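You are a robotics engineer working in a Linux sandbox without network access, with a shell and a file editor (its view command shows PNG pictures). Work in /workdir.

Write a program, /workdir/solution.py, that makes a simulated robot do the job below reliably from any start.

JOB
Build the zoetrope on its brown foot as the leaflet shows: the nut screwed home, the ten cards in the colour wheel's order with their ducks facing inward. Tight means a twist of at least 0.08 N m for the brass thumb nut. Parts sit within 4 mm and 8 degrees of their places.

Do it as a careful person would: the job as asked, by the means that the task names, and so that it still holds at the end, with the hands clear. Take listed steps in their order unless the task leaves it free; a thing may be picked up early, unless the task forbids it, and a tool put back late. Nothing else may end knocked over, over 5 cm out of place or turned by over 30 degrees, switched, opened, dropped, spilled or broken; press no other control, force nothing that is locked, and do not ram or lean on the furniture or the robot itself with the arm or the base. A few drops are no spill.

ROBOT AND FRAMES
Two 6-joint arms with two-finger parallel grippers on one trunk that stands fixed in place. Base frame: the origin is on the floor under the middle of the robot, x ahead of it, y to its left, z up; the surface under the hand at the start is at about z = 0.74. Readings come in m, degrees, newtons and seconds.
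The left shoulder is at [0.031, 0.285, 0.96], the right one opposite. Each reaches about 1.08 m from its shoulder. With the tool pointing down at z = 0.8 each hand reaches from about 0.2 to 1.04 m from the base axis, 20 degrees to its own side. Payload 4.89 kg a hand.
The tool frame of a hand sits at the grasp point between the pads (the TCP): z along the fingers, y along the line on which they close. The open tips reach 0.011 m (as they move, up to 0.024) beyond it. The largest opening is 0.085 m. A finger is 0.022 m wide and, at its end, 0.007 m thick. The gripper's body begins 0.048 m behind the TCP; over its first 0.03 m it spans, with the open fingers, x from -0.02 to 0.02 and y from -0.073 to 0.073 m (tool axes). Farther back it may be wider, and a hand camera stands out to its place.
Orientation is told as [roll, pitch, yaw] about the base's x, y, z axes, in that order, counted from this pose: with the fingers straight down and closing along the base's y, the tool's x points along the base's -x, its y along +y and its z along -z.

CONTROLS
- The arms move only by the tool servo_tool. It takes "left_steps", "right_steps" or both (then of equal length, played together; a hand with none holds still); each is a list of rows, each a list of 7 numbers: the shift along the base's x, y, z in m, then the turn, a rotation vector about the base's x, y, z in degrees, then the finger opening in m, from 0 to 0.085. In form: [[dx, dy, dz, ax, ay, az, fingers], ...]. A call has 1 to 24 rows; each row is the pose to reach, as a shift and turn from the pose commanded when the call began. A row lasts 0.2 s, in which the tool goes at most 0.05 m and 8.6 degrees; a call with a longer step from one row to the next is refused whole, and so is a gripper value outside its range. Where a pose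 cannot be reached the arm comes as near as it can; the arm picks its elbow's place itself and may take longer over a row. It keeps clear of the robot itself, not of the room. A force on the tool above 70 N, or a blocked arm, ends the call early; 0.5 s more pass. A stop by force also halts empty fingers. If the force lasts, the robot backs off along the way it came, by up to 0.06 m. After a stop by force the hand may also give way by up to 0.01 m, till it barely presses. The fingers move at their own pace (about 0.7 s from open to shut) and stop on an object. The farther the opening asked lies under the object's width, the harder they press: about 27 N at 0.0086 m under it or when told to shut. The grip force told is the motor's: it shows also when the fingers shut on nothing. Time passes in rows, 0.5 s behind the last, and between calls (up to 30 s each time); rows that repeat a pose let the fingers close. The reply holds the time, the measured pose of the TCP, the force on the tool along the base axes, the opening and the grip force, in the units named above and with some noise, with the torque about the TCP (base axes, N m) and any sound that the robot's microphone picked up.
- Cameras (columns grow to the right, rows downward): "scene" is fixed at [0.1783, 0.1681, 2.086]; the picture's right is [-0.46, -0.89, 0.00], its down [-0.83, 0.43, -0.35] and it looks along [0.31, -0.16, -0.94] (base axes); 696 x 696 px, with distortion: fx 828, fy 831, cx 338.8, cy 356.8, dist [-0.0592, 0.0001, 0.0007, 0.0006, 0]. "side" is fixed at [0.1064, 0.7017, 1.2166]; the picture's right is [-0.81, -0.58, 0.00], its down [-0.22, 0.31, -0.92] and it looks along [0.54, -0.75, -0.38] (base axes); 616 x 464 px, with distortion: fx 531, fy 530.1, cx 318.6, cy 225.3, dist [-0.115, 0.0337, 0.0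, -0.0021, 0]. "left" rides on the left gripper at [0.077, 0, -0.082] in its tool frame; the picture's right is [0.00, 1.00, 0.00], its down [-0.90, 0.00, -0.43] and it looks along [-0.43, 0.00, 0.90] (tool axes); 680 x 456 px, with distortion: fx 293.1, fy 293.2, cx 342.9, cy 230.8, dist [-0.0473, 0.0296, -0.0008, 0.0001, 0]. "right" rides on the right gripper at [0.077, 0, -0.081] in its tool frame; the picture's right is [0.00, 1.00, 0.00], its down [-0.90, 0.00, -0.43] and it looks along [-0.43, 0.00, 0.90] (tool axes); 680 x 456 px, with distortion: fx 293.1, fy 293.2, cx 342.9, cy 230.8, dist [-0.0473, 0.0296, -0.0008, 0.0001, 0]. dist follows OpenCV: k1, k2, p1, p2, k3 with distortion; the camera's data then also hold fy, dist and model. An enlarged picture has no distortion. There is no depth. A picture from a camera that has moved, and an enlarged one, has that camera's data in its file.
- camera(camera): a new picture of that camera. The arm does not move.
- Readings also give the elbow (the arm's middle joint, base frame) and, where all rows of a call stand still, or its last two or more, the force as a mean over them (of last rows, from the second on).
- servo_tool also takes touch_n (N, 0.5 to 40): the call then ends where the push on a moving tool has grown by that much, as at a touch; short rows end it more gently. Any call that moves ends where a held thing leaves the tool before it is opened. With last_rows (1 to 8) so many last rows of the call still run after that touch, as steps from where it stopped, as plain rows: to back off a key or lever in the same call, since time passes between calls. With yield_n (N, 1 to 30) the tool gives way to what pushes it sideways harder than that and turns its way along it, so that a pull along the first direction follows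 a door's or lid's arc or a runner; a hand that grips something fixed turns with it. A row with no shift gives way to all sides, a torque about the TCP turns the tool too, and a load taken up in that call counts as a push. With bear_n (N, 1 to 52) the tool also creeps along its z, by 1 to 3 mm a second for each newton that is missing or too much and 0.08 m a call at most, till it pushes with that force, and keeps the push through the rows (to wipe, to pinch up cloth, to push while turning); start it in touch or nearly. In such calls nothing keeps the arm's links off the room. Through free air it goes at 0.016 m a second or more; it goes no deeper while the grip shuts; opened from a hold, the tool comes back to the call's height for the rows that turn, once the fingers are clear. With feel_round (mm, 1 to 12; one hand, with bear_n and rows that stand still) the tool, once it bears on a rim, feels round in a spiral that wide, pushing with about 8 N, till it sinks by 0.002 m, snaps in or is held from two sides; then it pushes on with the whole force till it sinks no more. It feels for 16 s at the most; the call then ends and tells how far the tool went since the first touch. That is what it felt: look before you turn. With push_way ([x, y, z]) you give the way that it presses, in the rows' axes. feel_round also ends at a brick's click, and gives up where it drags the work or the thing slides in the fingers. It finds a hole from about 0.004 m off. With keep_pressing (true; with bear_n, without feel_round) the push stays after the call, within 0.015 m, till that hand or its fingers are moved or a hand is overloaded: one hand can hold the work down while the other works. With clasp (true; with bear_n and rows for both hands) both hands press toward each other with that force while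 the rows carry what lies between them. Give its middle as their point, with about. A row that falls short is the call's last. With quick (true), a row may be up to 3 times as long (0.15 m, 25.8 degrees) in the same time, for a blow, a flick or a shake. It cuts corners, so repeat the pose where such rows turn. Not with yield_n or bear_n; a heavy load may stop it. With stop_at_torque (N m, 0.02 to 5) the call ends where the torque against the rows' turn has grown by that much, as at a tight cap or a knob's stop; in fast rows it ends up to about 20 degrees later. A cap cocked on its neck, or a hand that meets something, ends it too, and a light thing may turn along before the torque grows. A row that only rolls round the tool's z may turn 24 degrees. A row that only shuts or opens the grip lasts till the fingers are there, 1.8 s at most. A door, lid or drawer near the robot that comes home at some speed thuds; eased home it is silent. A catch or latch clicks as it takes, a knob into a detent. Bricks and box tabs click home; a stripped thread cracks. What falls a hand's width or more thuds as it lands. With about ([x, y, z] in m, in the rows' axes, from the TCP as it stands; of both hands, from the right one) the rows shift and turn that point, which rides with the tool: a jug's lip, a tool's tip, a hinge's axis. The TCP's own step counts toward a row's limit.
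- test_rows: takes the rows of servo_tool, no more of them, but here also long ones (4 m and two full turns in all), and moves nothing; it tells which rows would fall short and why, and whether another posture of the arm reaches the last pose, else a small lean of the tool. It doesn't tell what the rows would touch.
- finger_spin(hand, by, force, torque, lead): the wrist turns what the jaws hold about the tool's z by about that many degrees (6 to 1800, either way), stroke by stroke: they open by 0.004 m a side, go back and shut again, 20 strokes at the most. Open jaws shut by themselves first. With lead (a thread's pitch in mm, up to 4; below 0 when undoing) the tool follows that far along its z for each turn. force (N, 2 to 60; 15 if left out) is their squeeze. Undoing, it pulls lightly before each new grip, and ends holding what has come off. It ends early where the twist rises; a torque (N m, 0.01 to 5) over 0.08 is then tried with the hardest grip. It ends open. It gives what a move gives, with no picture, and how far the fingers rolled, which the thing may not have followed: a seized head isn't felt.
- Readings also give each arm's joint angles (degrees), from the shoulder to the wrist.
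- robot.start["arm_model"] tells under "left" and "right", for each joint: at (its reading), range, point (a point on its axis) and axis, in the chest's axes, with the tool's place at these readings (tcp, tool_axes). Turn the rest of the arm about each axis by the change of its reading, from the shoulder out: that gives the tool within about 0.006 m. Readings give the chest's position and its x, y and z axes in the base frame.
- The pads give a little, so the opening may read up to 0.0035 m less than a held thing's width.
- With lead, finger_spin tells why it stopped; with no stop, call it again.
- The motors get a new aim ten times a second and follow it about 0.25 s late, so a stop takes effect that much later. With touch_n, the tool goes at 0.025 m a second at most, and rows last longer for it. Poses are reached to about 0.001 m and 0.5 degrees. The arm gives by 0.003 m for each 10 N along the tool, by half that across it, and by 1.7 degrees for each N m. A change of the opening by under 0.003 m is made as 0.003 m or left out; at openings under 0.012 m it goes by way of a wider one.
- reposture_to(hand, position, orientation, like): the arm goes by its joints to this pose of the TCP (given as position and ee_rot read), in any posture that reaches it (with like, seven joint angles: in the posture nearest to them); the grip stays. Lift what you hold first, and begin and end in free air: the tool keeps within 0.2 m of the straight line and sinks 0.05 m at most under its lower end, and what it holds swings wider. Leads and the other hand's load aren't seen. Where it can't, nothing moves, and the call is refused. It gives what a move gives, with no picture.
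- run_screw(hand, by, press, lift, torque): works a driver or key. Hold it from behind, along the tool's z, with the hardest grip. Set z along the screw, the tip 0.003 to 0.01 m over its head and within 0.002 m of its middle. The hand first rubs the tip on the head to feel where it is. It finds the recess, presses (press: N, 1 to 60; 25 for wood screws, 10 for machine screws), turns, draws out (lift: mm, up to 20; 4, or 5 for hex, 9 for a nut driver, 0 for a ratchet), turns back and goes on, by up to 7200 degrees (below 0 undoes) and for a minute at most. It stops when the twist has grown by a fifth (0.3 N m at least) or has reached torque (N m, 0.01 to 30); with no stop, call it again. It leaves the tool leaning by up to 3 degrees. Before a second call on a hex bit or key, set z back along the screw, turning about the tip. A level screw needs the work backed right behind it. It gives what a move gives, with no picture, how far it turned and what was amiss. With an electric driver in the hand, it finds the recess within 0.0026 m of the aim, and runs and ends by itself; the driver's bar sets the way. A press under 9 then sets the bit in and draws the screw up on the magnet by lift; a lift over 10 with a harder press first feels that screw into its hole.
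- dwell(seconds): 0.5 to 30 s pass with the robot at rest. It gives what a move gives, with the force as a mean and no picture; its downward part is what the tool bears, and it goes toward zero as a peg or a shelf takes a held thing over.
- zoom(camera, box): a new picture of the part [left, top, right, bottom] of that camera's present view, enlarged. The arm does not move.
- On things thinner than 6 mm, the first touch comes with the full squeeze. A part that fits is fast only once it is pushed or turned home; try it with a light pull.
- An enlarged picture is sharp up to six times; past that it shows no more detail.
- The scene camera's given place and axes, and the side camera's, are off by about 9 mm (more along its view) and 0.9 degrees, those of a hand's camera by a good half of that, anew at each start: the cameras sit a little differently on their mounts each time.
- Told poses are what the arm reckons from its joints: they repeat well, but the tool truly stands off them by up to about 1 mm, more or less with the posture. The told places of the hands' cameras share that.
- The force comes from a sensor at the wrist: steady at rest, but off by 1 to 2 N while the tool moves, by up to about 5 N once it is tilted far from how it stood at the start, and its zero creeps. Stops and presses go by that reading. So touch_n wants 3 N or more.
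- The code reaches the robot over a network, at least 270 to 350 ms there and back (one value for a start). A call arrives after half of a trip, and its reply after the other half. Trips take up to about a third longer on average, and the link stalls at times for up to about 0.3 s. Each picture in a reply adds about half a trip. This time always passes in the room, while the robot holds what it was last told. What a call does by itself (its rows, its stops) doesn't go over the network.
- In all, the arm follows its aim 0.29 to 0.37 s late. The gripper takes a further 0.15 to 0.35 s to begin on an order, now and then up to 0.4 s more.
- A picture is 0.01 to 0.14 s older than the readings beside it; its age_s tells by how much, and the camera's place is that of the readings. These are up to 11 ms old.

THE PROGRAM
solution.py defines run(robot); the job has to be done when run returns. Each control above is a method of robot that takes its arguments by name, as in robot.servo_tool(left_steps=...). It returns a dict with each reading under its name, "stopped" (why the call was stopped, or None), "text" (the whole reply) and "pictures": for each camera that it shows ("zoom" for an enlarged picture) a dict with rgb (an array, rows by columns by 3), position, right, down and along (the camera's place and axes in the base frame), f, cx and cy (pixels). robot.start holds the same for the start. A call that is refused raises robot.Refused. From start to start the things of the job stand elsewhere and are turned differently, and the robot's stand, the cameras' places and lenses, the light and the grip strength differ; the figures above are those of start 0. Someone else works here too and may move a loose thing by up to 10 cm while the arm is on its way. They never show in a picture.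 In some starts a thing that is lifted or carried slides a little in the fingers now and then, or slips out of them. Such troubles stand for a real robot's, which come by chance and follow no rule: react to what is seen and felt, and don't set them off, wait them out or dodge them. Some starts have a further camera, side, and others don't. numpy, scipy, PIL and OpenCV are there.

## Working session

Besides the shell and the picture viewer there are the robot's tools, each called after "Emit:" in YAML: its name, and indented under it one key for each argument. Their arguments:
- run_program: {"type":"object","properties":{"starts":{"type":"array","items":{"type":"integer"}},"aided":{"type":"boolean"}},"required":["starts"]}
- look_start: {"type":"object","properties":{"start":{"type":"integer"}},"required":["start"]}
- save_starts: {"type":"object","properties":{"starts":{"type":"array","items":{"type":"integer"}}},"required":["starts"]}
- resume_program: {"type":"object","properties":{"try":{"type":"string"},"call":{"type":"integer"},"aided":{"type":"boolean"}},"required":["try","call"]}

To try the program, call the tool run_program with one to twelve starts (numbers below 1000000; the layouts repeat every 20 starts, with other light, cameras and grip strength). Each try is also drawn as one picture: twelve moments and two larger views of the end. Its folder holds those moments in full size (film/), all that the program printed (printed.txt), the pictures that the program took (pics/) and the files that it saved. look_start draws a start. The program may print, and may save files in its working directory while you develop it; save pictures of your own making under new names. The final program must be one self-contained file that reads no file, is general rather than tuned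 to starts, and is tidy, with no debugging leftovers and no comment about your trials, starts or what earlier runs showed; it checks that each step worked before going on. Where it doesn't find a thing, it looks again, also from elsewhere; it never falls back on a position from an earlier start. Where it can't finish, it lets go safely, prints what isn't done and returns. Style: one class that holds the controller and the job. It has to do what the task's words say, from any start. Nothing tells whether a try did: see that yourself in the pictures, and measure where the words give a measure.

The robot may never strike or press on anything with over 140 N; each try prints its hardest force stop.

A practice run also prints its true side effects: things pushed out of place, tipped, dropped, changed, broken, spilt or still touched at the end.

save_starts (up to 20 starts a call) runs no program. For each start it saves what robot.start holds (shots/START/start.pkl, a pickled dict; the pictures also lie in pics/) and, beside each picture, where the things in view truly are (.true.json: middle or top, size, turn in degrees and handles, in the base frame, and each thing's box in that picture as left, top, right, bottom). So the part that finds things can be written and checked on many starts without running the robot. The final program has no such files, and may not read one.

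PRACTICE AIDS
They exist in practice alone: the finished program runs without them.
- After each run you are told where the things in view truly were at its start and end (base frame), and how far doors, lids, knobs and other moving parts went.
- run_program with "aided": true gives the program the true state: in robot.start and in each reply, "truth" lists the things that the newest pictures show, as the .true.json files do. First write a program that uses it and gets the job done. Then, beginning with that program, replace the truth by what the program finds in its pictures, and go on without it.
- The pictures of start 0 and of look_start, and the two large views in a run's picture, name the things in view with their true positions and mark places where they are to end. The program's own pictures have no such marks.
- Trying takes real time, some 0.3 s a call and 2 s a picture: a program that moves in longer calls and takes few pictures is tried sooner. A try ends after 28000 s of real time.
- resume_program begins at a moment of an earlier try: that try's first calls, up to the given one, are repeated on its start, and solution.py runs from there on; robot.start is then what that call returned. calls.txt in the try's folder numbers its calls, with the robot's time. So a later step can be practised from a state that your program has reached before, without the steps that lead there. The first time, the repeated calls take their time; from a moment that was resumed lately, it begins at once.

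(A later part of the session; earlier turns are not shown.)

```bash
cd /workdir/dev; cat src/a_search.py src/b_robot.py
```

```text
# ---------------------------------------------------------------- a card that has fallen

CARD_MIDDLE = pose([0, 0, CARD_HEIGHT / 2])


def card_likeness(view, colour):
    """How well each pixel suits a card's colour, however pale; colours that fill the view count for little."""
    light, red, blue = tones(view, cv2.GaussianBlur(view.rgb, (0, 0), 1.0))
    known = np.array(COLOURS[colour][0])
    share = np.clip((red * known[0] + blue * known[1]) / (known @ known + 1e-6), 0.5, 1.3)
    like = np.exp(-((red - share * known[0]) ** 2 + (blue - share * known[1]) ** 2) / 0.2 ** 2)
    bins = tuple(np.clip((tone + 2) / step, 0, 59).astype(int) for tone, step in ((light, 0.15), (red, 0.07), (blue, 0.07)))
    counts = np.zeros((60, 60, 60))
    np.add.at(counts, bins, 1.0 / like.size)
    common = uniform_filter(counts, 3)[bins] * 27
    return (like / (1 + (common / 0.06) ** 2) * (1 - view.hidden)).astype(np.float32)


def soften(views, images, size):
    return [cv2.GaussianBlur(image, (0, 0), size * view.f / 0.25) for view, image in zip(views, images)]


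def card_rim(inset=0.0, step=0.004):
    """A card's edges round its middle."""
    corners = np.array([[-1, 0, -1], [-1, 0, 1], [1, 0, 1], [1, 0, -1]]) * [CARD_WIDTH / 2 - inset, 0, CARD_HEIGHT / 2 - inset]
    return np.vstack([segment(corners[k - 1], corners[k], step) for k in range(4)])


def card_scores(views, images, places):
    """How well the card's colour ends at its edges, for each of many poses of its middle."""
    inside, outside = card_rim(0.004, 0.007)[:, :3], card_rim(-0.005, 0.009)[:, :3]
    inside = inside[np.abs(inside[:, 2]) > 0.02]
    total = 0.0
    for view, image in zip(views, images):
        sight = places[:, :3, 3] - view.pose[:3, 3]
        facing = np.abs((sight * places[:, :3, 1]).sum(1)) / np.linalg.norm(sight, axis=1)
        within, round_it = (sample(image, project(view, placed(places, points)), 0.0).mean(1) for points in (inside, outside))
        total = total + np.sqrt(facing) * (within - round_it)
    return total / len(views)


def rough_cards(views, images, middle):
    """Rough poses for a card, round the places where all views show its colour."""
    soft, blurred = (soften(views, images, size) for size in (0.003, 0.01))
    points = np.concatenate([plane_points(np.r_[middle[:2], z], (0.18, 0.18), 0.006) for z in np.arange(0, 0.09, 0.012)])
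    votes = sum(np.sqrt(sample(image, project(view, points), 0.0)) for view, image in zip(views, blurred)).ravel()
    points = points.reshape(-1, 3)
    turns = np.array([pose(rotation=turn(yaw, roll) @ turn(pitch=spin)) for roll in range(0, 91, 18)
                      for yaw in range(0, 360, 20 if roll < 70 else 45 if roll < 90 else 360) for spin in range(0, 180, 20)])
    shifts = raster(*[spread(0.012, 0.012)] * 3, 0, 0, 0)
    for _ in range(4):
        peak = points[votes.argmax()]
        votes[np.linalg.norm((points - peak) * [1, 1, 0.4], axis=1) < 0.025] = 0
        places = (pose(peak) @ shifts[:, None] @ turns).reshape(-1, 4, 4)
        scores = np.concatenate([card_scores(views, soft, batch) for batch in np.array_split(places, 8)])
        for place in places[np.argsort(-scores)[:60:6]]:
            for size in (1.0, 1.0, 0.6, 0.6, 0.3, 0.3):
                trials = place @ raster(*np.outer(size * np.array([0.005] * 3 + [10] * 3), [0, -1, 1]))
                place = trials[card_scores(views, soft if size > 0.5 else images, trials).argmax()]
            yield place


def cut_corners(view, middle):
    """How much is missing from the corners at a card's lower end, less that at its upper end."""
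    inward, missing = np.arange(-0.002, 0.0061, 0.00025), 0.0
    across, along = np.meshgrid(CARD_WIDTH / 2 - inward, CARD_HEIGHT / 2 - inward, indexing="ij")
    for side, end in product((-1, 1), (-1, 1)):
        points = apply(middle, np.stack([side * across, 0 * across, end * along], -1))
        level = np.log(sample(view.rgb, project(view, points), 0.0) + 30)
        inside = np.exp(-np.square((level - level[20:, 20:].mean((0, 1))) / 0.15).sum(-1))
        square = np.outer(inside[:, -6:].mean(1), inside[-6:].mean(0))
        clean = inside[18:, 18:].min() * (1 - inside[:3].mean()) * (1 - inside[:, :3].mean())
        missing -= end * clean * np.clip((square - inside)[:20, :20].sum() / 32, -0.5, 1.5)
    return missing


def right_way_round(views, colour, middle):
    """A card's pose, turned so that the duck is in front and its head up; and whether the views leave no doubt."""
    def tone(xs, zs):
        pixels = project(view, apply(middle, [[x, 0, z] for x in xs for z in zs]))
        return np.array(tones(view, np.median(sample(view.rgb, pixels[None], 0.0), (0, 1))))

    def unlike(one, other):
        return ramp(np.linalg.norm((one - other) * [0.4, 1, 1]), 0.15, 0.35)

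    front, up, xs = 0.0, 2.5 * middle[2, 2], spread(0.006, 0.002)
    for view in views:
        sight = apply(inverse(middle), view.pose[:3, 3])
        facing = sight[1] / np.linalg.norm(sight)
        ends = [tone((-0.015, 0.015), end * np.array([0.02, 0.022, 0.024])) for end in (-1, 1)]
        if max(colour_miss(end[1:], colour, 0.3) for end in ends) < 0.35 and abs(facing) > 0.2:
            lower, upper = (unlike(tone(xs, end * np.array([0.02, 0.022, 0.024])), ends[end > 0]) for end in (-1, 1))
            duck = unlike(tone(xs, spread(0.002, 0.001)), np.mean(ends, 0))
            front += facing * (2 * max(duck, lower, upper) - 1)
            up += 3 * abs(facing) * (upper - lower)
        up += facing ** 2 * cut_corners(view, middle)
    print('   way round: front %.2f up %.2f' % (front, up))  #DBG
    sure, (front, up) = bool(abs(front) > 0.5 and abs(up) > 1.5), np.copysign(1, [front, up])
    return middle @ np.diag([front * up, front, up, 1]), sure


def search_card(views, colour, middle, likely, taken):
    """The pose of the middle of a card that lies anyhow near a place, and the share of its edges that is seen.

    likely holds poses to try as well, taken those of the other cards.
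    """
    images, fits = [card_likeness(view, colour) for view in views], []
    for place in (*likely, *rough_cards(views, images, middle)):
        for _ in range(2):
            place, _, share = fit_outline(views, card_rim(step=0.002), place, [0.004] * 3 + [8] * 3,
                                          (0.004, 0.003, 0.002), edge_finder())
        share *= all(np.linalg.norm((place - other)[:3, 3]) > 0.009 for other in taken)
        fits.append((place, share, share ** 2 * card_scores(views, images, place[None])[0]))
    return best_of(fits)[:2]


# ---------------------------------------------------------------- the gripper's shape

def tip_reach(opening):
    """How far the fingertips reach beyond the tool point."""
    return float(np.interp(opening, [0.025, 0.04, 0.055, 0.07, 0.085], [0.0245, 0.0233, 0.0208, 0.017, 0.0112]))


def top_grip(depth=CARD_PINCH, yaw=0.0):
    """The tool pose, in a card's frame, that pinches its upper end so deep."""
    return tool_pose([0, 0, CARD_HEIGHT - depth + tip_reach(0)], yaw)


def finger_boxes(opening):
    """Boxes round the fingers and their links: lower and upper corner in the tool's frame."""
    tip, inner = tip_reach(opening), opening / 2
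    one_side = [((-0.011, inner, tip - 0.040), (0.011, inner + 0.008, tip)),
                ((-0.011, inner, tip - 0.040), (0.011, inner + 0.015, tip - 0.008)),
                ((-0.018, inner, tip - 0.055), (0.018, inner + 0.024, tip - 0.032)),
                ((-0.020, 0.0, -0.080), (0.020, 0.5 * inner + 0.052, tip - 0.052))]
    return [np.sort(np.array(box) * [1, side, 1], 0) for box in one_side for side in (-1, 1)]


def box_corners(box):
    return np.array([[x, y, z] for x in box[:, 0] for y in box[:, 1] for z in box[:, 2]])


def other_hand(hand):
    return HANDS[1 - HANDS.index(hand)]


def thickness_of(name):
    """How thick a part is where it is gripped; a card may also be taken by its width or its length."""
    flat = {"band": BAND_OUTER - BAND_INNER, "card": CARD_THICKNESS, "width": CARD_WIDTH, "length": CARD_HEIGHT}
    return flat.get(name) or 2 * PARTS[name].radius


def opening_for(name):
    special = {"band": 0.024, "card": 0.018, "width": 0.046, "length": 0.08}
    return special.get(name) or thickness_of(name) + 0.016


def squeeze_for(name):
    """The opening to ask for in a grip; edge to edge, a card is squeezed only lightly."""
    return thickness_of(name) - 0.0035 if name in ("width", "length") else 0.0


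def grips(name, place):
    """The tool poses in which a part can be taken, each with a cost."""
    tip = tip_reach(0)
    if name == "band":
        wall = np.array([(BAND_OUTER + BAND_INNER) / 2, 0, BAND_HEIGHT - BAND_PINCH + tip])
        return [(place @ pose(rotation=turn(way)) @ tool_pose(wall, yaw), 0.0)
                for way in range(0, 360, 10) for yaw in (-90, 90)]
    options = []
    for lean in (0,) if name == "disc" else (0, -8, -16, -24):
        corner = 0.011 * np.sin(np.radians(abs(lean)))
        reach = tool_pose([1.2 * corner, 0, max(PARTS[name].pinch, corner + 0.0005)], pitch=lean) @ pose([0, 0, -tip])
        options += [(place @ pose(rotation=turn(yaw)) @ reach, 0.04 * abs(lean) + 0.3 * (lean != 0))
                    for yaw in range(0, 360, 15)]
    return options


def edge_grips(name, middle, angles, shares):
    """The tool poses that take a card by its width or length, each with a cost.

    At an angle of 90 degrees the tool stands square on the card; shares tell where along the edges it grips.
    The fingertips go past the card; where what it lies on is in their way, the tool leans so that their corners bite.
    """
    frame = middle if name == "width" else middle @ pose(rotation=turn(pitch=90))
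    half, tip = (CARD_WIDTH + CARD_HEIGHT - thickness_of(name)) / 2, tip_reach(opening_for(name))
    edge = apply(frame, spread(half, 0.001)[:, None] * UP)
    tips = np.vstack([box_corners(box) for box in finger_boxes(opening_for(name))[:2]])
    options = []
    for angle, share, yaw in product(angles, shares, (90, -90)):
        tool = frame @ pose(share * half * UP, turn(roll=angle)) @ tool_pose([0, 0, tip - 0.008], yaw)
        if tilt_of(tool) < 133:
            continue
        corners = apply(tool, tips)
        gap = min(0, (corners[:, 2] - terrain(corners, True)).min() / -tool[2, 2])
        local = apply(inverse(tool @ pose(gap * UP)), edge)
        depths = np.where(np.abs(local[:, 0]) < 0.011, tip - local[:, 2], -1)
        deep = (depths > 0.004).sum() > 4
        if deep or abs(wrap(angle, 90)) > 12 and depths.max() > -0.0005 and 3 < depths.argmax() < len(edge) - 4:
            options.append((tool @ pose(min(0, gap + 0.0012) * UP), 0.02 * (180 - tilt_of(tool)) + 0.5 * (not deep)))
    return options


def face_grips(middle, spins, yaws, shares, slants):
    """The tool poses that pinch a card's faces over an edge, each with a cost; at no spin that edge is the top."""
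    options = []
    for spin, yaw, share, slant, depth in product(spins, yaws, shares, slants, (CARD_PINCH, 0.02, 0.015, 0.011)):
        along, up = (CARD_HEIGHT, CARD_WIDTH) if spin % 180 else (CARD_WIDTH, CARD_HEIGHT)
        tips = pose(rotation=turn(pitch=spin)) @ pose([share * (along / 2 - 0.011), 0, up / 2 - depth], turn(pitch=slant))
        options.append((middle @ tips @ tool_pose(tip_reach(0) * UP, yaw), 0.01 / depth + 0.02 * abs(slant)))
    return options


def between_pads(held):
    """A round part's pose in the tool's frame once the pads have centred and squared it."""
    axis = held[:3, 2] * [1, 0, 1] / np.hypot(held[0, 2], held[2, 2])
    return pose(held[:3, 3] * [1, 0, 1], np.c_[np.cross([0, 1.0, 0], axis), [0, 1, 0], axis])


def slot_pose(drum, way):
    """The pose for a card in the slot nearest to this bearing: duck inward, leaning in a little."""
    step = 36 * round((way - bearing(drum[:3, 0])) / 36)
    return drum @ pose(rotation=turn(step)) @ SLOT @ pose(rotation=turn(roll=-2.3)) @ inverse(PIVOT)


class Zoetrope:
    """The controller of both arms and the job."""

    def __init__(self, robot):
        self.robot = robot
        self.state = robot.start
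        self.grid = grid_outline()
        self.opening = {hand: WIDE for hand in HANDS}
        self.told_mount = {hand: inverse(self.told_tool(hand)) @ make_view(robot.start["pictures"][hand]).told
                           for hand in HANDS}
        self.mount = dict(self.told_mount)
        self.board = {}
        self.held = {hand: None for hand in HANDS}
        self.load = {}
        self.survey = []
        self.axis = FOOT_PLACE.copy()
        self.likely = {}
        self.loose = {}
        self.rack = {}
        self.standing = {}
        self.last_held = None
        self.done = []

    # ------------------------------------------------------------ moving

    def told_tool(self, hand):
        roll, pitch, yaw = self.state[hand + "_ee_rot"]
        return tool_pose(self.state[hand + "_position"], yaw, roll, pitch)

    def tool(self, hand):
        return inverse(self.board[hand]) @ self.told_tool(hand)

    def play(self, hand, path, **options):
        """Runs the tool through poses of the board's frame; returns why it stopped early, if it did."""
        origin = self.told_tool(hand)
        path = [self.board[hand] @ place for place in path]
        for first in range(0, len(path), 24):
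            rows = [[*(place[:3, 3] - origin[:3, 3]),
                     *Rotation.from_matrix(place[:3, :3] @ origin[:3, :3].T).as_rotvec(degrees=True),
                     self.opening[hand]] for place in path[first:first + 24]]
            carriers = [carrier for carrier in HANDS if self.loaded(carrier)]
            self.state = self.robot.servo_tool(**{hand + "_steps": np.array(rows).tolist()}, **options)
            if carriers:
                self.last_held = self.carried(carriers[0])[:3, 3]
            if self.state["stopped"]:
                self.say(hand, 'STOP ' + self.state["stopped"][:110])  #DBG
                return self.state["stopped"]
            origin = path[first:first + 24][-1]
        return None

    def move(self, hand, *goals, step=0.04, settle=1, **options):
        """Goes to each goal in a straight line, turning the wrist the way that keeps within its range."""
        path, here = [], self.tool(hand)
        for goal in goals:
            start, end = (np.r_[place[:3, 3], tool_angles(place)] for place in (here, goal))
            way = end - start
            count = int(max(1, np.ceil(np.linalg.norm(way[:3]) / step), np.ceil(np.linalg.norm(way[3:]) / 7.5)))
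            path += [tool_pose(row[:3], *row[3:]) for row in np.linspace(start, end, count + 1)[1:]]
            here = goal
        return self.play(hand, path + path[-1:] * settle, **options)

    def set_fingers(self, hand, opening):
        self.opening[hand] = opening
        self.held[hand] = None
        self.state = self.robot.servo_tool(**{hand + "_steps": [[0, 0, 0, 0, 0, 0, opening]] * 2})

    def width(self, hand):
        return self.state[hand + "_grip_width"]

    def holds(self, hand, name):
        """Whether the fingers press on something as thick as this."""
        least = thickness_of(name) - 0.001 if squeeze_for(name) else max(thickness_of(name) - 0.0045, 0.0012)
        return least < self.width(hand) < thickness_of(name) + 0.003 and self.state[hand + "_finger_force"] > 2.5

    def loaded(self, hand):
        """Whether a hand still holds what it took."""
        return self.held[hand] is not None and self.holds(hand, self.load[hand])

    def carried(self, hand):
        """The pose of the thing in a hand."""
        return self.tool(hand) @ self.held[hand]

    def rise(self, hand, height):
        """The present tool pose, raised to at least this height."""
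        here = self.tool(hand)
        return shifted(here, UP * max(0, height - here[2, 3]))

    def posture(self, hand, tool):
        """How much farther from its shoulder the arm could put this tool pose, and how its wrist is twisted there."""
        told = self.board[hand] @ tool
        wrist = told[:3, 3] - 0.242 * told[:3, 2] - [0.06, 0.42 * SIDE[hand], 0.96]
        offset = np.degrees(np.arcsin(0.134 / max(np.hypot(*wrist[:2]), 0.2)))
        across = heading(bearing(wrist) + SIDE[hand] * offset + 90)
        link = np.cross(told[:3, 2], across)
        link /= np.linalg.norm(link)
        yaw = tool_angles(tool)[0]
        return (0.817 - np.linalg.norm(wrist + 0.134 * SIDE[hand] * across - 0.1 * link),
                yaw - wrap(yaw - bearing(-link @ told[:3, :3])))

    def spare_reach(self, hand, tool):
        return self.posture(hand, tool)[0]

    def twist(self, hand, tool):
        return abs(self.posture(hand, tool)[1])

    def within_reach(self, hand, tool):
        """The same pose, drawn toward the shoulder as far as it needs."""
        shoulder = apply(inverse(self.board[hand]), [0.06, 0.42 * SIDE[hand], 0])
        inward = (shoulder - tool[:3, 3]) * [1, 1, 0]
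        while self.spare_reach(hand, tool) < 0.015:
            tool = shifted(tool, 0.005 * inward / np.linalg.norm(inward))
        return tool

    def park(self, hand):
        self.move(hand, self.within_reach(hand, self.rise(hand, 0.18)),
                  tool_pose([-0.1, 0.3 * SIDE[hand], 0.23]), settle=0)

    def travel(self, hand, goal, height=0.16, apart=0.26, **options):
        """Goes up to a clear height, over to the goal and down to it, with the other arm out of the way."""
        if np.linalg.norm((self.tool(other_hand(hand)) - goal)[:2, 3]) < apart:
            self.make_room(other_hand(hand), goal)
        over = shifted(goal, UP * max(0, height - goal[2, 3]))
        return self.move(hand, self.within_reach(hand, self.rise(hand, height)),
                         self.within_reach(hand, over), goal, **options)

    def make_room(self, hand, place):
        y = SIDE[hand] * max(0.3, SIDE[hand] * place[1, 3] + 0.3)
        self.move(hand, self.within_reach(hand, self.rise(hand, 0.18)), tool_pose([-0.1, y, 0.23]), settle=0)

    def viewpoint(self, hand, camera, yaw=0.0, roll=0.0, pitch=0.0):
        """The tool pose that puts the hand's camera at this place."""
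        tool = tool_pose((0, 0, 0), yaw, roll, pitch)
        return shifted(tool, camera - apply(tool, self.mount[hand][:3, 3]))

    # ------------------------------------------------------------ looking

    def snap(self, hand, box=(0, 0, 680, 456)):
        """A picture from a hand's camera, with its pose in the board's frame."""
        view = make_view(self.robot.zoom(camera=hand, box=[int(edge) for edge in box])["pictures"]["zoom"])
        view.tool = inverse(self.board[hand]) @ view.told @ inverse(self.told_mount[hand])
        view.pose = view.tool @ self.mount[hand]
        view.hidden = np.zeros(view.rgb.shape[:2], np.float32)
        for box in finger_boxes(self.state[hand + "_grip_width"]):
            corners = np.clip(project(view, apply(view.tool, box_corners(box))), -9999, 9999)
            cv2.fillConvexPoly(view.hidden, cv2.convexHull(corners.astype(np.int32)), 1.0)
        return view

    def register(self, hand, view, reaches=(0.004, 0.002, 0.001)):
        """Corrects a view's pose, and with it the board's place for this arm, by the mat's grid."""
        slack = reaches[0] * np.array([1, 1, 1, 100, 100, 100])
        change, agree, _ = fit_outline([view], self.grid, np.eye(4), slack, reaches, find_lines)
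        if agree < 100:
            return False
        view.pose, view.tool = inverse(change) @ view.pose, inverse(change) @ view.tool
        self.board[hand] = self.board[hand] @ change
        return True

    def look(self, hand):
        view = self.snap(hand)
        self.register(hand, view)
        view.white = white_of(view)
        return view

    def close_up(self, hand, view, point, half):
        """An enlarged picture of what lies within half of a point of the view just taken."""
        size = np.clip(half * view.f / ((point - view.pose[:3, 3]) @ view.pose[:3, 2]) / 228, 1 / 6, 1)
        size = size * np.array([340, 228])
        middle = np.clip(project(view, point), size, [680, 456] - size)
        near = self.snap(hand, [*(middle - size), *(middle + size)])
        near.white = view.white
        return near

    # ------------------------------------------------------------ board and cameras

    def rough_board(self, views):
        """The pose of the mat-sized rectangle that holds the most blue."""
        step, best = 0.005, (-np.inf, None)
        flat = plane_points(np.zeros(3), (0.65, 0.85), step)
        for yaw in range(-44, 45, 2):
            frame = pose([0.7, 0, 0.74 + BOARD_THICKNESS], turn(yaw))
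            points = apply(frame, flat)
            blue = sum(np.nan_to_num((blueness(sample(view.rgb, project(view, points))) > 0.1) * 1.0)
                       for view in views)
            score = cv2.blur(blue, tuple(int(2 * half / step) | 1 for half in MAT[::-1]))
            if score.max() > best[0]:
                best = score.max(), frame @ pose(flat.reshape(-1, 3)[score.argmax()])
        return best[1]

    def lock_on_grid(self, hand, view):
        """Finds the grid from a rough guess, and the right cell of it by the mat's rim."""
        fits = [fit_outline([view], self.grid, pose([x, y, 0]), [0.02, 0.02, 0.01, 1, 1, 3],
                            (0.02, 0.012, 0.006, 0.002), find_lines)
                for x in (0, -0.017, 0.017) for y in (0, -0.017, 0.017)]
        change, agree, _ = max(fits, key=lambda fit: fit[1])
        if agree < 150:
            return False
        flat = plane_points(np.zeros(3), MAT + 0.1, 0.005)
        pixels = project(view, apply(change, flat))
        blue = (blueness(sample(view.rgb, pixels, 0.0)) > 0.1) - 0.1
        blue *= in_sight(view, pixels)
        cells = [CELL * (i, j) for i in (0, -1, 1) for j in (0, -1, 1, -2, 2)]
        cell = max(cells, key=lambda shift: blue[(np.abs(flat[..., :2] - shift) < MAT).all(-1)].sum())
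        change = change @ pose([*cell, 0])
        view.pose, view.tool = inverse(change) @ view.pose, inverse(change) @ view.tool
        self.board[hand] = self.board[hand] @ change
        return self.register(hand, view)

    def calibrate(self, hand):
        """Finds the board, and how the camera truly sits on the hand, from views with the wrist turned."""
        side = SIDE[hand]
        for x, y in ((-0.02, 0.2), (-0.08, 0.15), (0.02, 0.25)):
            self.move(hand, self.within_reach(hand, tool_pose([x, y * side, 0.27])))
            views = [self.snap(hand)]
            if self.lock_on_grid(hand, views[0]):
                break
        else:
            raise RuntimeError("the mat's grid was not found")
        self.survey.append(views[0])
        views = []
        middle = self.within_reach(hand, tool_pose([-0.03, 0.09 * side, 0.2]))[:3, 3]
        for angles in ((0, 0, 0), (0, 22, 0), (0, -22, 0), (100 * side, 0, 0), (-100 * side, 0, 0)):
            self.move(hand, tool_pose(middle, *angles), settle=2)
            view = self.snap(hand)
            if self.register(hand, view, (0.018, 0.01, 0.004, 0.002, 0.001)):
                views.append(view)
                if len(views) > 2:
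                    self.solve_mount(hand, views)
        if len(views) < 4:
            raise RuntimeError(f"the {hand} camera could not be calibrated")
        self.survey += views
        for view in self.survey:
            view.white = white_of(view)

    def solve_mount(self, hand, views):
        tools = [view.told @ inverse(self.told_mount[hand]) for view in views]
        board = self.board[hand]

        def misses(change):
            mount, frame = self.told_mount[hand] @ motion(change[:6]), board @ motion(change[6:])
            errors = [six_of(inverse(frame @ view.pose) @ tool @ mount) for tool, view in zip(tools, views)]
            return np.r_[(np.array(errors) / np.repeat([0.0003, 0.001], 3)).ravel(), change[:6] / 0.01]

        fit = least_squares(misses, np.zeros(12), x_scale=0.001, loss="soft_l1")
        self.mount[hand] = self.told_mount[hand] @ motion(fit.x[:6])
        self.board[hand] = board @ motion(fit.x[6:])

    def set_up(self):
        pictures = self.robot.start["pictures"]
        board = self.rough_board([make_view(pictures[name]) for name in ("left", "right", "scene")])
        self.board = {hand: board for hand in HANDS}
        self.park("right")
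        for hand in HANDS:
            self.calibrate(hand)
            self.park(hand)

    def say(self, hand, *text):  #DBG
        t = self.tool(hand); l = self.state  #DBG
        print('[%d %.0fs]' % (getattr(self.robot, 'k', 0), l['time_s']), hand[0], *text, '| tcp', (t[:3, 3] * 1000).round(1), tool_angles(t).round(1), 'F', l[hand + '_wrist_force'], 'w', l[hand + '_grip_width'])  #DBG
```

```bash
cd /workdir/dev; sed -n 1,400p src/c_job.py
```

```text
    # ------------------------------------------------------------ finding things

    def sweep(self):
        """Fresh views of the whole board and the table round it."""
        self.survey = []
        for hand in HANDS:
            self.opening[hand] = WIDE
            for x, y in ((0.09, 0.22), (0.06, 0.04), (-0.1, 0.08), (-0.1, 0.3)):
                self.travel(hand, self.within_reach(hand, tool_pose([x, y * SIDE[hand], 0.23])))
                self.survey.append(self.look(hand))
        self.take_stock()

    def take_stock(self):
        """Notes where the loose parts seem to lie, so as to keep clear of them."""
        self.likely = {name: candidates(self.survey, name, "disc" in self.done)[:3]
                       for name in (*PARTS, "band") if name not in self.done}
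        self.loose = {name: pose(points[0]) for name, points in self.likely.items() if points}

    def fit_part(self, hand, view, name, point):
        if name == "band":
            return fit_band([view], pose(point), [0.01, 0.01, 0.008, 8, 8, 1e-3])
        if name == "disc":
            return fit_disc(self.close_up(hand, view, point, 0.1), pose(point), [0.015, 0.015, 0.008, 8, 8, 20])
        shifts = spread(0.004, 0.001)
        return fit_ring(self.close_up(hand, view, point, 0.03), name, pose(point),
                        [0.003, 0.003, 0.0002, 0.1, 0.1, 1e-3], raster(shifts, shifts, 0, 0, 0, 0))

    def measure(self, hand, name, near):
        """The pose of a loose part that the hand's camera sees at a place or in its neighbourhood, or None."""
        view = self.look(hand)
        fits = [self.fit_part(hand, view, name, near)]
        if fits[0][2] < 0.7:
            fits += [self.fit_part(hand, view, name, point)
                     for point in candidates([view], name, "disc" in self.done, near, (0.2, 0.2))[:2]]
        place, _, share = best_of(fits)
        self.say(hand, 'measure', name, (place[:3, 3] * 1000).round(1), 'tilt %.1f share %.2f' % (tilt_of(place), share), np.round([f[2] for f in fits], 2))  #DBG
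        return place if share > 0.42 else None

    def find(self, name):
        """Looks closely at the likely places of a part; surveys the board afresh if it is at none."""
        for attempt in range(3):
            if attempt:
                self.sweep()
            for point in self.likely[name][:3 if attempt else 1]:
                hand = "left" if point[1] > 0 else "right"
                self.opening[hand] = WIDE
                self.travel(hand, self.within_reach(hand, tool_pose([*point[:2] + [0.02, 0], 0.16])))
                place = self.measure(hand, name, point)
                if place is not None:
                    return place
        raise RuntimeError(f"the {name} was not found")

    def look_down_axis(self, hand, height, pitch=0.0):
        """A view from straight over the spindle."""
        def strain(tool):
            return (abs(tool_angles(tool)[0] - now) + 1e4 * max(0, 0.02 - self.spare_reach(hand, tool))
                    + 1e3 * (self.twist(hand, tool) > 160))

        now = tool_angles(self.tool(hand))[0]
        self.opening[hand] = WIDE
        self.travel(hand, min((self.viewpoint(hand, self.axis + height * UP, yaw, 0, pitch)
                               for yaw in range(-150, 151, 15)), key=strain), settle=2)
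        return self.look(hand)

    def view_spindle(self, hand):
        """Measures where the spindle stands; returns the view down it and a close-up."""
        view = self.look_down_axis(hand, 0.235)
        near = self.close_up(hand, view, self.axis + TIP * UP, 0.022)
        rim, shifts = circle(TIP_RADIUS, 0, 36), spread(0.003, 0.0002)
        start = best_guess(near, rim, pose(self.axis + TIP * UP) @ raster(shifts, shifts, 0, 0, 0, 0), 0.0003)
        tip, _, share = fit_outline([near], rim, start, [0.001, 0.001, 1e-5, 0.01, 0.01, 0.01], (0.0004, 0.0003),
                                    edge_finder(least=0.02))
        self.say(hand, 'spindle', (tip[:3, 3] * 1000).round(2), 'share %.2f' % share)  #DBG
        if share > 0.35:
            self.axis = tip[:3, 3] * [1, 1, 0]
        return view, near

    def watch_from(self, hand):
        """A view down on the drum from a hand's own side."""
        self.opening[hand] = WIDE
        camera = self.axis + [-0.02, 0.2 * SIDE[hand], 0.33]
        self.travel(hand, self.within_reach(hand, self.viewpoint(hand, camera, 0, -20 * SIDE[hand], 0)),
                    settle=3, apart=0.15)
        return self.look(hand)

    # ------------------------------------------------------------ picking things up

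    def other_cards(self):
        """The poses of the middles of the cards that stand in the rack and in the drum."""
        drum = [pose(self.axis + DRUM * UP, turn(way)) @ SLOT @ inverse(PIVOT) for way in self.standing]
        return [place @ CARD_MIDDLE for place in (*self.rack.values(), *drum)]

    def obstacles(self, skip=None):
        """Points on everything that stands on or beside the board."""
        def wall(points, top, bottom=-0.017):
            return np.vstack([points * [1, 1, 0] + z * UP for z in np.arange(top, bottom, -0.007)])

        def post(place, radius, *heights):
            return wall(circle(radius, 0, int(radius * 900) + 6)[:, :3] + place, *heights)

        def fence(corners, top):
            return wall(np.vstack([segment(a, b, 0.006)[:, :3] for a, b in zip(corners, corners[1:])]), top)

        (x0, y0), (x1, y1) = RACK_CORNERS
        card = np.array([[-0.02, 0, 0], [0.02, 0, 0]])
        points = [fence([(x0, y0, 0), (x0, y1, 0), (x1, y1, 0), (x1, y0, 0), (x0, y0, 0)], RACK_TOP - 0.004),
                  fence([(-0.2, 0.445, 0), (0.2, 0.445, 0)], 0.08), post(self.axis, 0.004, TIP),
                  post(self.axis, FOOT_RADIUS, FOOT_TOP), post(self.axis, 0.066, 0.01)]
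        points += [post(np.r_[peg, 0], 0.003, 0.008) for peg in PEGS]
        points += [fence(apply(middle, card), middle[2, 3] + CARD_HEIGHT / 2) for middle in self.other_cards()]
        points += [segment((0.19 + 0.577 * z, -0.21, z), (0.19 + 0.577 * z, 0.21, z), 0.01)[:, :3]
                   for z in np.arange(0, 0.24, 0.012)]
        if "disc" in self.done:
            points += [post(self.axis, radius, DRUM + RIM, DRUM) for radius in (0.057, 0.068, DISC_RADIUS)]
            points.append(post(self.axis, PARTS["disc"].radius, TIP))
        for name, place in self.loose.items():
            if name in ("band", "disc") and name not in (*self.done, skip):
                points += [post(place[:3, 3], radius, BAND_HEIGHT + 0.012) for radius in (0.03, DISC_RADIUS)]
            if name in PARTS and name not in (*self.done, skip):
                points.append(post(place[:3, 3], PARTS[name].radius, place[2, 3] + PARTS[name].height))
        return np.vstack(points)

    def clearance(self, hand, tool, opening, points):
        """The least distance from the gripper and its camera to these points, or from all but its fingers to the board."""
        camera = self.mount[hand][:3, 3]
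        boxes = np.array(finger_boxes(opening) + [[(-0.042, -0.05, -0.28), (0.042, 0.05, -0.075)],
                                                  [camera - (0.04, 0.025, 0.03), camera + (0.022, 0.025, 0.016)]])
        corners = apply(tool, np.vstack([box_corners(box) for box in boxes[4:]]))
        local = apply(inverse(tool), points)[:, None]
        gaps = np.linalg.norm(np.maximum(np.maximum(boxes[:, 0] - local, local - boxes[:, 1]), 0), axis=-1)
        return min(gaps.min(), (corners[:, 2] - terrain(corners, False)).min())

    def plan_grip(self, name, options, hands=HANDS, best=None):
        """Of tool poses with their costs, the one with the most room and reach to spare; else the best so far."""
        points = self.obstacles(name)
        if options:
            points = points[np.argsort(np.linalg.norm(points - options[0][0][:3, 3], axis=1))[:4000]]
        for hand, (tool, cost) in product(hands, options):
            hover = tool @ pose([0, 0, -0.06])
            spare, twist = min(self.spare_reach(hand, tool), self.spare_reach(hand, hover)), self.twist(hand, tool)
            cost += 0.003 * twist + 10 * max(0, 0.05 - spare) - 3 * SIDE[hand] * tool[1, 3]
            if spare < 0.01 or twist > 150 or abs(tool_angles(tool)[0]) > 165 or best and cost > best.cost:
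                continue
            room = self.clearance(hand, tool, opening_for(name), points)
            sight = np.linspace(apply(tool, [0, 0, 0.012]), apply(hover, self.mount[hand][:3, 3]), 16)
            cost += 300 * max(0, 0.012 - room) + 3000 * max(0, 0.002 - room)
            cost += 100 * max(0, 0.016 - np.linalg.norm(points[:, None] - sight, axis=-1).min()) * (name in self.loose)
            if not best or cost < best.cost:
                best = SimpleNamespace(name=name, hand=hand, tool=tool, cost=cost, room=room)
        if best and best.name == name: print('plan', name, len(options), best and (best.hand, tool_angles(best.tool).round(), 'cost %.2f clear %.1f spare %.0f' % (best.cost, 1000 * best.room, 1000 * self.spare_reach(best.hand, best.tool))))  #DBG
        return best

    def grip(self, hand, name, place, tool):
        """Feels its way down to the tool pose and shuts the fingers; False, and backs off, if that takes nothing."""
        if not self.move(hand, tool, step=0.005, touch_n=5) and self.tool(hand)[2, 3] > tool[2, 3] + 0.0006:
            self.move(hand, tool, touch_n=5)
        if np.linalg.norm((self.tool(hand) - tool)[:3, 3]) < (0.006 if squeeze_for(name) else 0.003):
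            self.set_fingers(hand, squeeze_for(name))
            self.say(hand, 'gripped', name)  #DBG
            if self.holds(hand, name):
                self.held[hand], self.load[hand] = inverse(self.tool(hand)) @ place, name
                return True
            self.set_fingers(hand, opening_for(name))
        self.move(hand, tool @ pose([0, 0, -0.06]))
        return False

    def pick(self, name, caught=None):
        """Takes a loose part, or one that is caught at a known place; returns the hand that holds it, or None."""
        place = self.find(name) if caught is None else caught
        for _ in range(4):
            plan = self.plan_grip(name, grips(name, place))
            if plan is None:
                raise RuntimeError(f"the {name} lies out of reach")
            hand, tool = plan.hand, plan.tool
            self.opening[hand] = opening_for(name)
            self.travel(hand, shifted(tool, 0.06 * UP), max(0.16, tool[2, 3] + 0.06), settle=2)
            seen = self.measure(hand, name, place[:3, 3]) if caught is None else caught
            if seen is None:
                return None
            shift, place = (seen - place)[:3, 3], seen
            if np.linalg.norm(shift) < 0.004:
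                if not self.grip(hand, name, place, shifted(tool, shift * [1, 1, 0.5])):
                    return None
                self.move(hand, shifted(self.tool(hand), 0.025 * UP), step=0.008, settle=0)
                return hand
        return None

    def bring(self, hand, held, goal, drop=0.006, tolerance=0.0004, **options):
        """Brings a pose that rides with the tool down to a goal in steps, each correcting what the last one missed."""
        for rest in (drop, drop / 2, 0, 0, 0):
            target = shifted(goal, rest * UP)
            here = self.tool(hand)
            miss = (target - here @ held)[:3, 3]
            if rest == 0 and np.hypot(*miss[:2]) < tolerance and abs(miss[2]) < 0.001:
                break
            wanted = target @ inverse(held)
            if np.linalg.norm(six_of(inverse(here) @ wanted)[3:]) < np.radians(0.7):
                wanted = shifted(here, miss)
            if self.move(hand, wanted, settle=2, **options):
                return False
        self.say(hand, 'brought', ((self.tool(hand) @ held - goal)[:3, 3] * 1000).round(2))  #DBG
        return True

    def level_goal(self, hand, position):
        """A level pose there for a held round part, turned so that the arm is at ease."""
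        def strain(goal):
            tool = goal @ inverse(self.held[hand])
            return 0.002 * self.twist(hand, tool) - 10 * min(self.spare_reach(hand, tool), 0.05)

        return min((pose(position, turn(yaw)) for yaw in range(0, 360, 5)), key=strain)

    def free_spot(self):
        """A clear place on the mat that both hands reach."""
        spots = plane_points(np.array([-0.02, 0.1, 0]), (0.1, 0.16), 0.02).reshape(-1, 3)
        room = np.linalg.norm((spots[:, None] - self.obstacles())[..., :2], axis=-1).min(1)
        reach = [min(self.spare_reach(hand, tool_pose(spot + 0.1 * UP)) for hand in HANDS) for spot in spots]
        return spots[(np.minimum(room, 0.11) + 2 * np.minimum(reach, 0.02)).argmax()]

    def lay_down(self, hand):
        """Sets what a hand holds on a free spot, as flat as the arm can."""
        name, held, spot = self.load[hand], self.held[hand], self.free_spot()
        is_card = name in ("card", "width", "length")
        shape = apply(held, apply(CARD_MIDDLE, card_rim()[:, :3]) if is_card else np.zeros((1, 3)))
        options = []
        for lean, yaw in product(leanings([15, 30, 45]), range(0, 360, 15)):
            tool = pose(rotation=lean @ turn(yaw) @ DOWN)
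            points, up = apply(tool, shape), (tool @ held)[2, 1 if is_card else 2]
            options.append((shifted(tool, spot - np.r_[points.mean(0)[:2], points[:, 2].min()]),
                            0.2 * np.degrees(np.arccos(min(1, max(up, -0.97 * up * is_card))))))
        plan = self.plan_grip(name, options, [hand])
        if plan is None:
            raise RuntimeError("there is no free spot within reach")
        if not self.travel(hand, shifted(plan.tool, 0.02 * UP), 0.21, settle=2):
            self.move(hand, shifted(plan.tool, -0.001 * UP), step=0.003, touch_n=4)
        self.say(hand, 'laid down', (spot * 1000).round())  #DBG
        self.set_fingers(hand, min(self.width(hand) + 0.016, WIDE))
        self.move(hand, self.tool(hand) @ pose([0, 0, -0.06]), step=0.012)

    # ------------------------------------------------------------ parts on the spindle

    def measure_held(self, hand, name):
        """Finds where a ring or the disc sits in the fingers now."""
        view = self.look(hand)
        guess = view.tool @ self.held[hand]
        if name == "disc":
            place, _, share = best_of([fit_disc(view, shifted(guess, -down * UP), [0.005, 0.005, 0.005, 5, 5, 20])
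                                       for down in (0, 0.012)])
        else:
            near, shifts = self.close_up(hand, view, apply(guess, PARTS[name].height * UP), 0.03), spread(0.01, 0.001)
            place, _, share = fit_ring(near, name, guess, [0.005, 0.0004, 0.005, 0.5, 10, 1e-3],
                                       raster(shifts, 0, shifts, 0, spread(20, 5), 0))
        self.say(hand, 'held', name, (six_of(inverse(guess) @ place) * [1e3, 1e3, 1e3, 57.3, 57.3, 57.3]).round(1), 'share %.2f' % share)  #DBG
        if share > 0.3:
            self.held[hand] = inverse(view.tool) @ place

    def put_on_spindle(self, hand, name):
        """Lowers a held part down the spindle and lets go of it there, unless it is lost on the way."""
        def underside():
            return self.carried(hand)[2, 3]

        def go_to(height, step, **options):
            self.move(hand, shifted(self.tool(hand), (height - underside()) * UP), step=step, **options)

        self.held[hand] = between_pads(self.held[hand])
        lowest, passed = (THREAD_START, THREAD_START + 0.0025) if name == "nut" else (PARTS[name].seat, SHOULDER - 0.004)
        for _ in range(4):
            tool = self.level_goal(hand, self.axis + (TIP + 0.02) * UP) @ inverse(self.held[hand])
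            self.travel(hand, tool, tool[2, 3], settle=2)
            if not self.holds(hand, name):
                break
            self.measure_held(hand, name)
            goal = pose(self.axis + (TIP + 0.002) * UP, turn(bearing(self.carried(hand)[:3, 0])))
            if self.bring(hand, self.held[hand], goal, touch_n=4):
                go_to(max(lowest - 0.001, SHOULDER - 0.007), 0.0015, touch_n=4)
                if underside() > passed and self.holds(hand, name):
                    self.play(hand, [self.tool(hand)] * 3, bear_n=5, feel_round=2, push_way=[0, 0, -1])
                    self.say(hand, 'felt %.1f' % (underside() * 1000))  #DBG
            if not self.holds(hand, name):
                break
            if underside() < passed:
                palm = apply(self.tool(hand), [0, 0, -0.044])[2]
                go_to(max(lowest + 0.0005, underside() + TIP - palm), 0.004, touch_n=4)
                self.say(hand, 'lowered %.1f' % (underside() * 1000))  #DBG
                break
            go_to(TIP + 0.02, 0.01)
        else:
            raise RuntimeError(f"the {name} would not go on the spindle")
        self.set_fingers(hand, opening_for(name))
        self.move(hand, self.rise(hand, TIP + 0.04), step=0.02, settle=0)

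    def height_on_spindle(self, hand, name):
        """How high a part's underside is on the spindle, or None if it is not on it."""
        part = PARTS[name]
        view, near = self.view_spindle(hand)
        guess = pose(self.axis + part.seat * UP)
        if name == "disc":
            place, _, share = fit_disc(view, disc_on_axis(view, self.axis), [0.002, 0.002, 0.006, 1, 1, 20])
        else:
            rim, heights = circle(part.radius, part.wall[1]), np.arange(-0.002, TIP + 0.002 - part.seat, 0.001)
            start = best_guess(near, rim, guess @ raster(0, 0, heights, 0, 0, 0), 0.0006)
            place, _, share = fit_outline([near], rim, start, [0.001, 0.001, 0.004, 0.1, 0.1, 1e-3], (0.001, 0.0008),
                                          edge_finder())
            face = project(near, apply(place, circle(0.7 * part.radius, part.height)[:, :3]))
            share *= likeness(near, sample(near.rgb, face[None], 0.0), name).mean() > 0.25
        self.say(hand, 'on spindle', name, (place[:3, 3] * 1000).round(1), 'tilt %.1f share %.2f' % (tilt_of(place), share))  #DBG
        return place[2, 3] if share > 0.3 else None

    def mount_part(self, name):
        """Puts a part on the spindle, again if it is lost or caught; returns the hand that did it."""
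        caught = None
        for _ in range(6):
            hand = self.pick(name, caught)
            if hand is None:
                continue
            self.put_on_spindle(hand, name)
            height = self.height_on_spindle(hand, name)
            if height is not None and height < (THREAD_START if name == "nut" else PARTS[name].seat) + 0.0035:
                return hand
            caught = None if height is None else pose(self.axis + height * UP)
        raise RuntimeError(f"the {name} could not be mounted")

    def roll(self, hand, degrees, **options):
        """Turns the tool about its own axis."""
        here, count = self.tool(hand), int(abs(degrees) / (12 if options else 22)) + 1
        path = [here @ pose(rotation=turn(angle)) for angle in np.linspace(0, degrees, count + 1)[1:]]
        return self.play(hand, path, **options)

    def tighten(self, hand, zero):
        """Turns the gripped nut on in small steps, bearing down so that the foot stays; True once it is tight."""
        twists = [0.0] * 3
        while len(twists) < 40 and (len(twists) < 14 or np.mean(twists[-6:]) > 0.03):
            self.play(hand, [self.tool(hand) @ pose(rotation=turn(1.7))] * 3, bear_n=8)
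            twists.append(self.state[hand + "_ft_torque"][2] - zero)
            if np.mean(twists[-3:]) > NUT_TORQUE or twists[-1] > 1.6 * NUT_TORQUE:
                self.say(hand, 'tight', np.round(twists[3:], 2))  #DBG
                return True
        self.say(hand, 'not tight', np.round(twists[3:], 2))  #DBG
        return False

    def screw_nut(self, hand):
        """Turns the nut down stroke by stroke until it resists, then tightens it."""
        first = np.clip(-self.posture(hand, tool_pose(self.axis))[1], -35, 35) + STROKE / 2
        grip = tool_pose(self.axis + (THREAD_START + 0.002 + tip_reach(0)) * UP, first)
        self.opening[hand] = 0.036
        self.travel(hand, shifted(grip, 0.02 * UP), grip[2, 3] + 0.02, settle=2)
        self.look(hand)
        resists = tight = False
        for stroke in range(24):
            self.bring(hand, np.eye(4), grip, 0.0 if stroke else 0.006, 0.0007)
            zero = self.state[hand + "_ft_torque"][2]
            self.set_fingers(hand, 0.0)
            gripped = self.holds(hand, "nut")
            if gripped and resists:
                tight, resists = self.tighten(hand, zero), False
            elif gripped:
                resists = self.roll(hand, STROKE, bear_n=5, stop_at_torque=0.06)
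            self.set_fingers(hand, 0.036)
            if tight or not gripped:
                break
            self.roll(hand, tool_angles(self.tool(hand))[0] - first)
        self.move(hand, self.rise(hand, TIP + 0.045), step=0.02, settle=0)
        height = self.height_on_spindle(hand, "nut")
        if not tight or height is None or height > PARTS["nut"].seat + 0.0035:
            raise RuntimeError("the nut could not be screwed home")

    # ------------------------------------------------------------ cards

    def read_rack(self):
        """Notes which card stands where in the rack."""
        for back in (0.1, 0.085, 0.115):
            places, colours = [], []
            self.opening["right"] = WIDE
            for x, ys in RACK_ROWS.items():
                camera = np.array([x - back, RACK_CORNERS[:, 1].mean(), 0.26])
                self.travel("right", self.within_reach("right", self.viewpoint("right", camera)))
                view = self.look("right")
                places += [pose([x, y, RACK_FLOOR], turn(90)) for y in ys]
                colours += [card_colour(view, place, (0.066, 0.068, 0.07)) for place in places[len(colours):]]
            if all(colour is not None for colour in colours):
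                names, worst = name_colours(colours, 0)
                print('rack', names, round(worst, 2))  #DBG
                if worst < 0.45:
                    self.rack = dict(zip(names, places))
                    return
        raise RuntimeError("the cards were not all found in the rack")

    def read_wheel(self):
        """The colours of the wheel, clockwise."""
        radii = np.array([0.026, 0.033, 0.04])[:, None, None]
        sectors = [WHEEL + radii * heading(np.array([-8.0, 0.0, 8.0]) - 36 * k) for k in range(10)]
        for back in (0.04, 0.08, 0.0):
            self.travel("left", self.viewpoint("left", WHEEL + [-back, -0.02, 0.27]))
            view = self.look("left")
            names, worst = name_colours([tones(view, np.median(sample(view.rgb, project(view, sector), 0.0), (0, 1)))
                                         for sector in sectors], 1)
            print('wheel', names, round(worst, 2))  #DBG
            if worst < 0.45:
                return names
        raise RuntimeError("the colour wheel could not be read")
```

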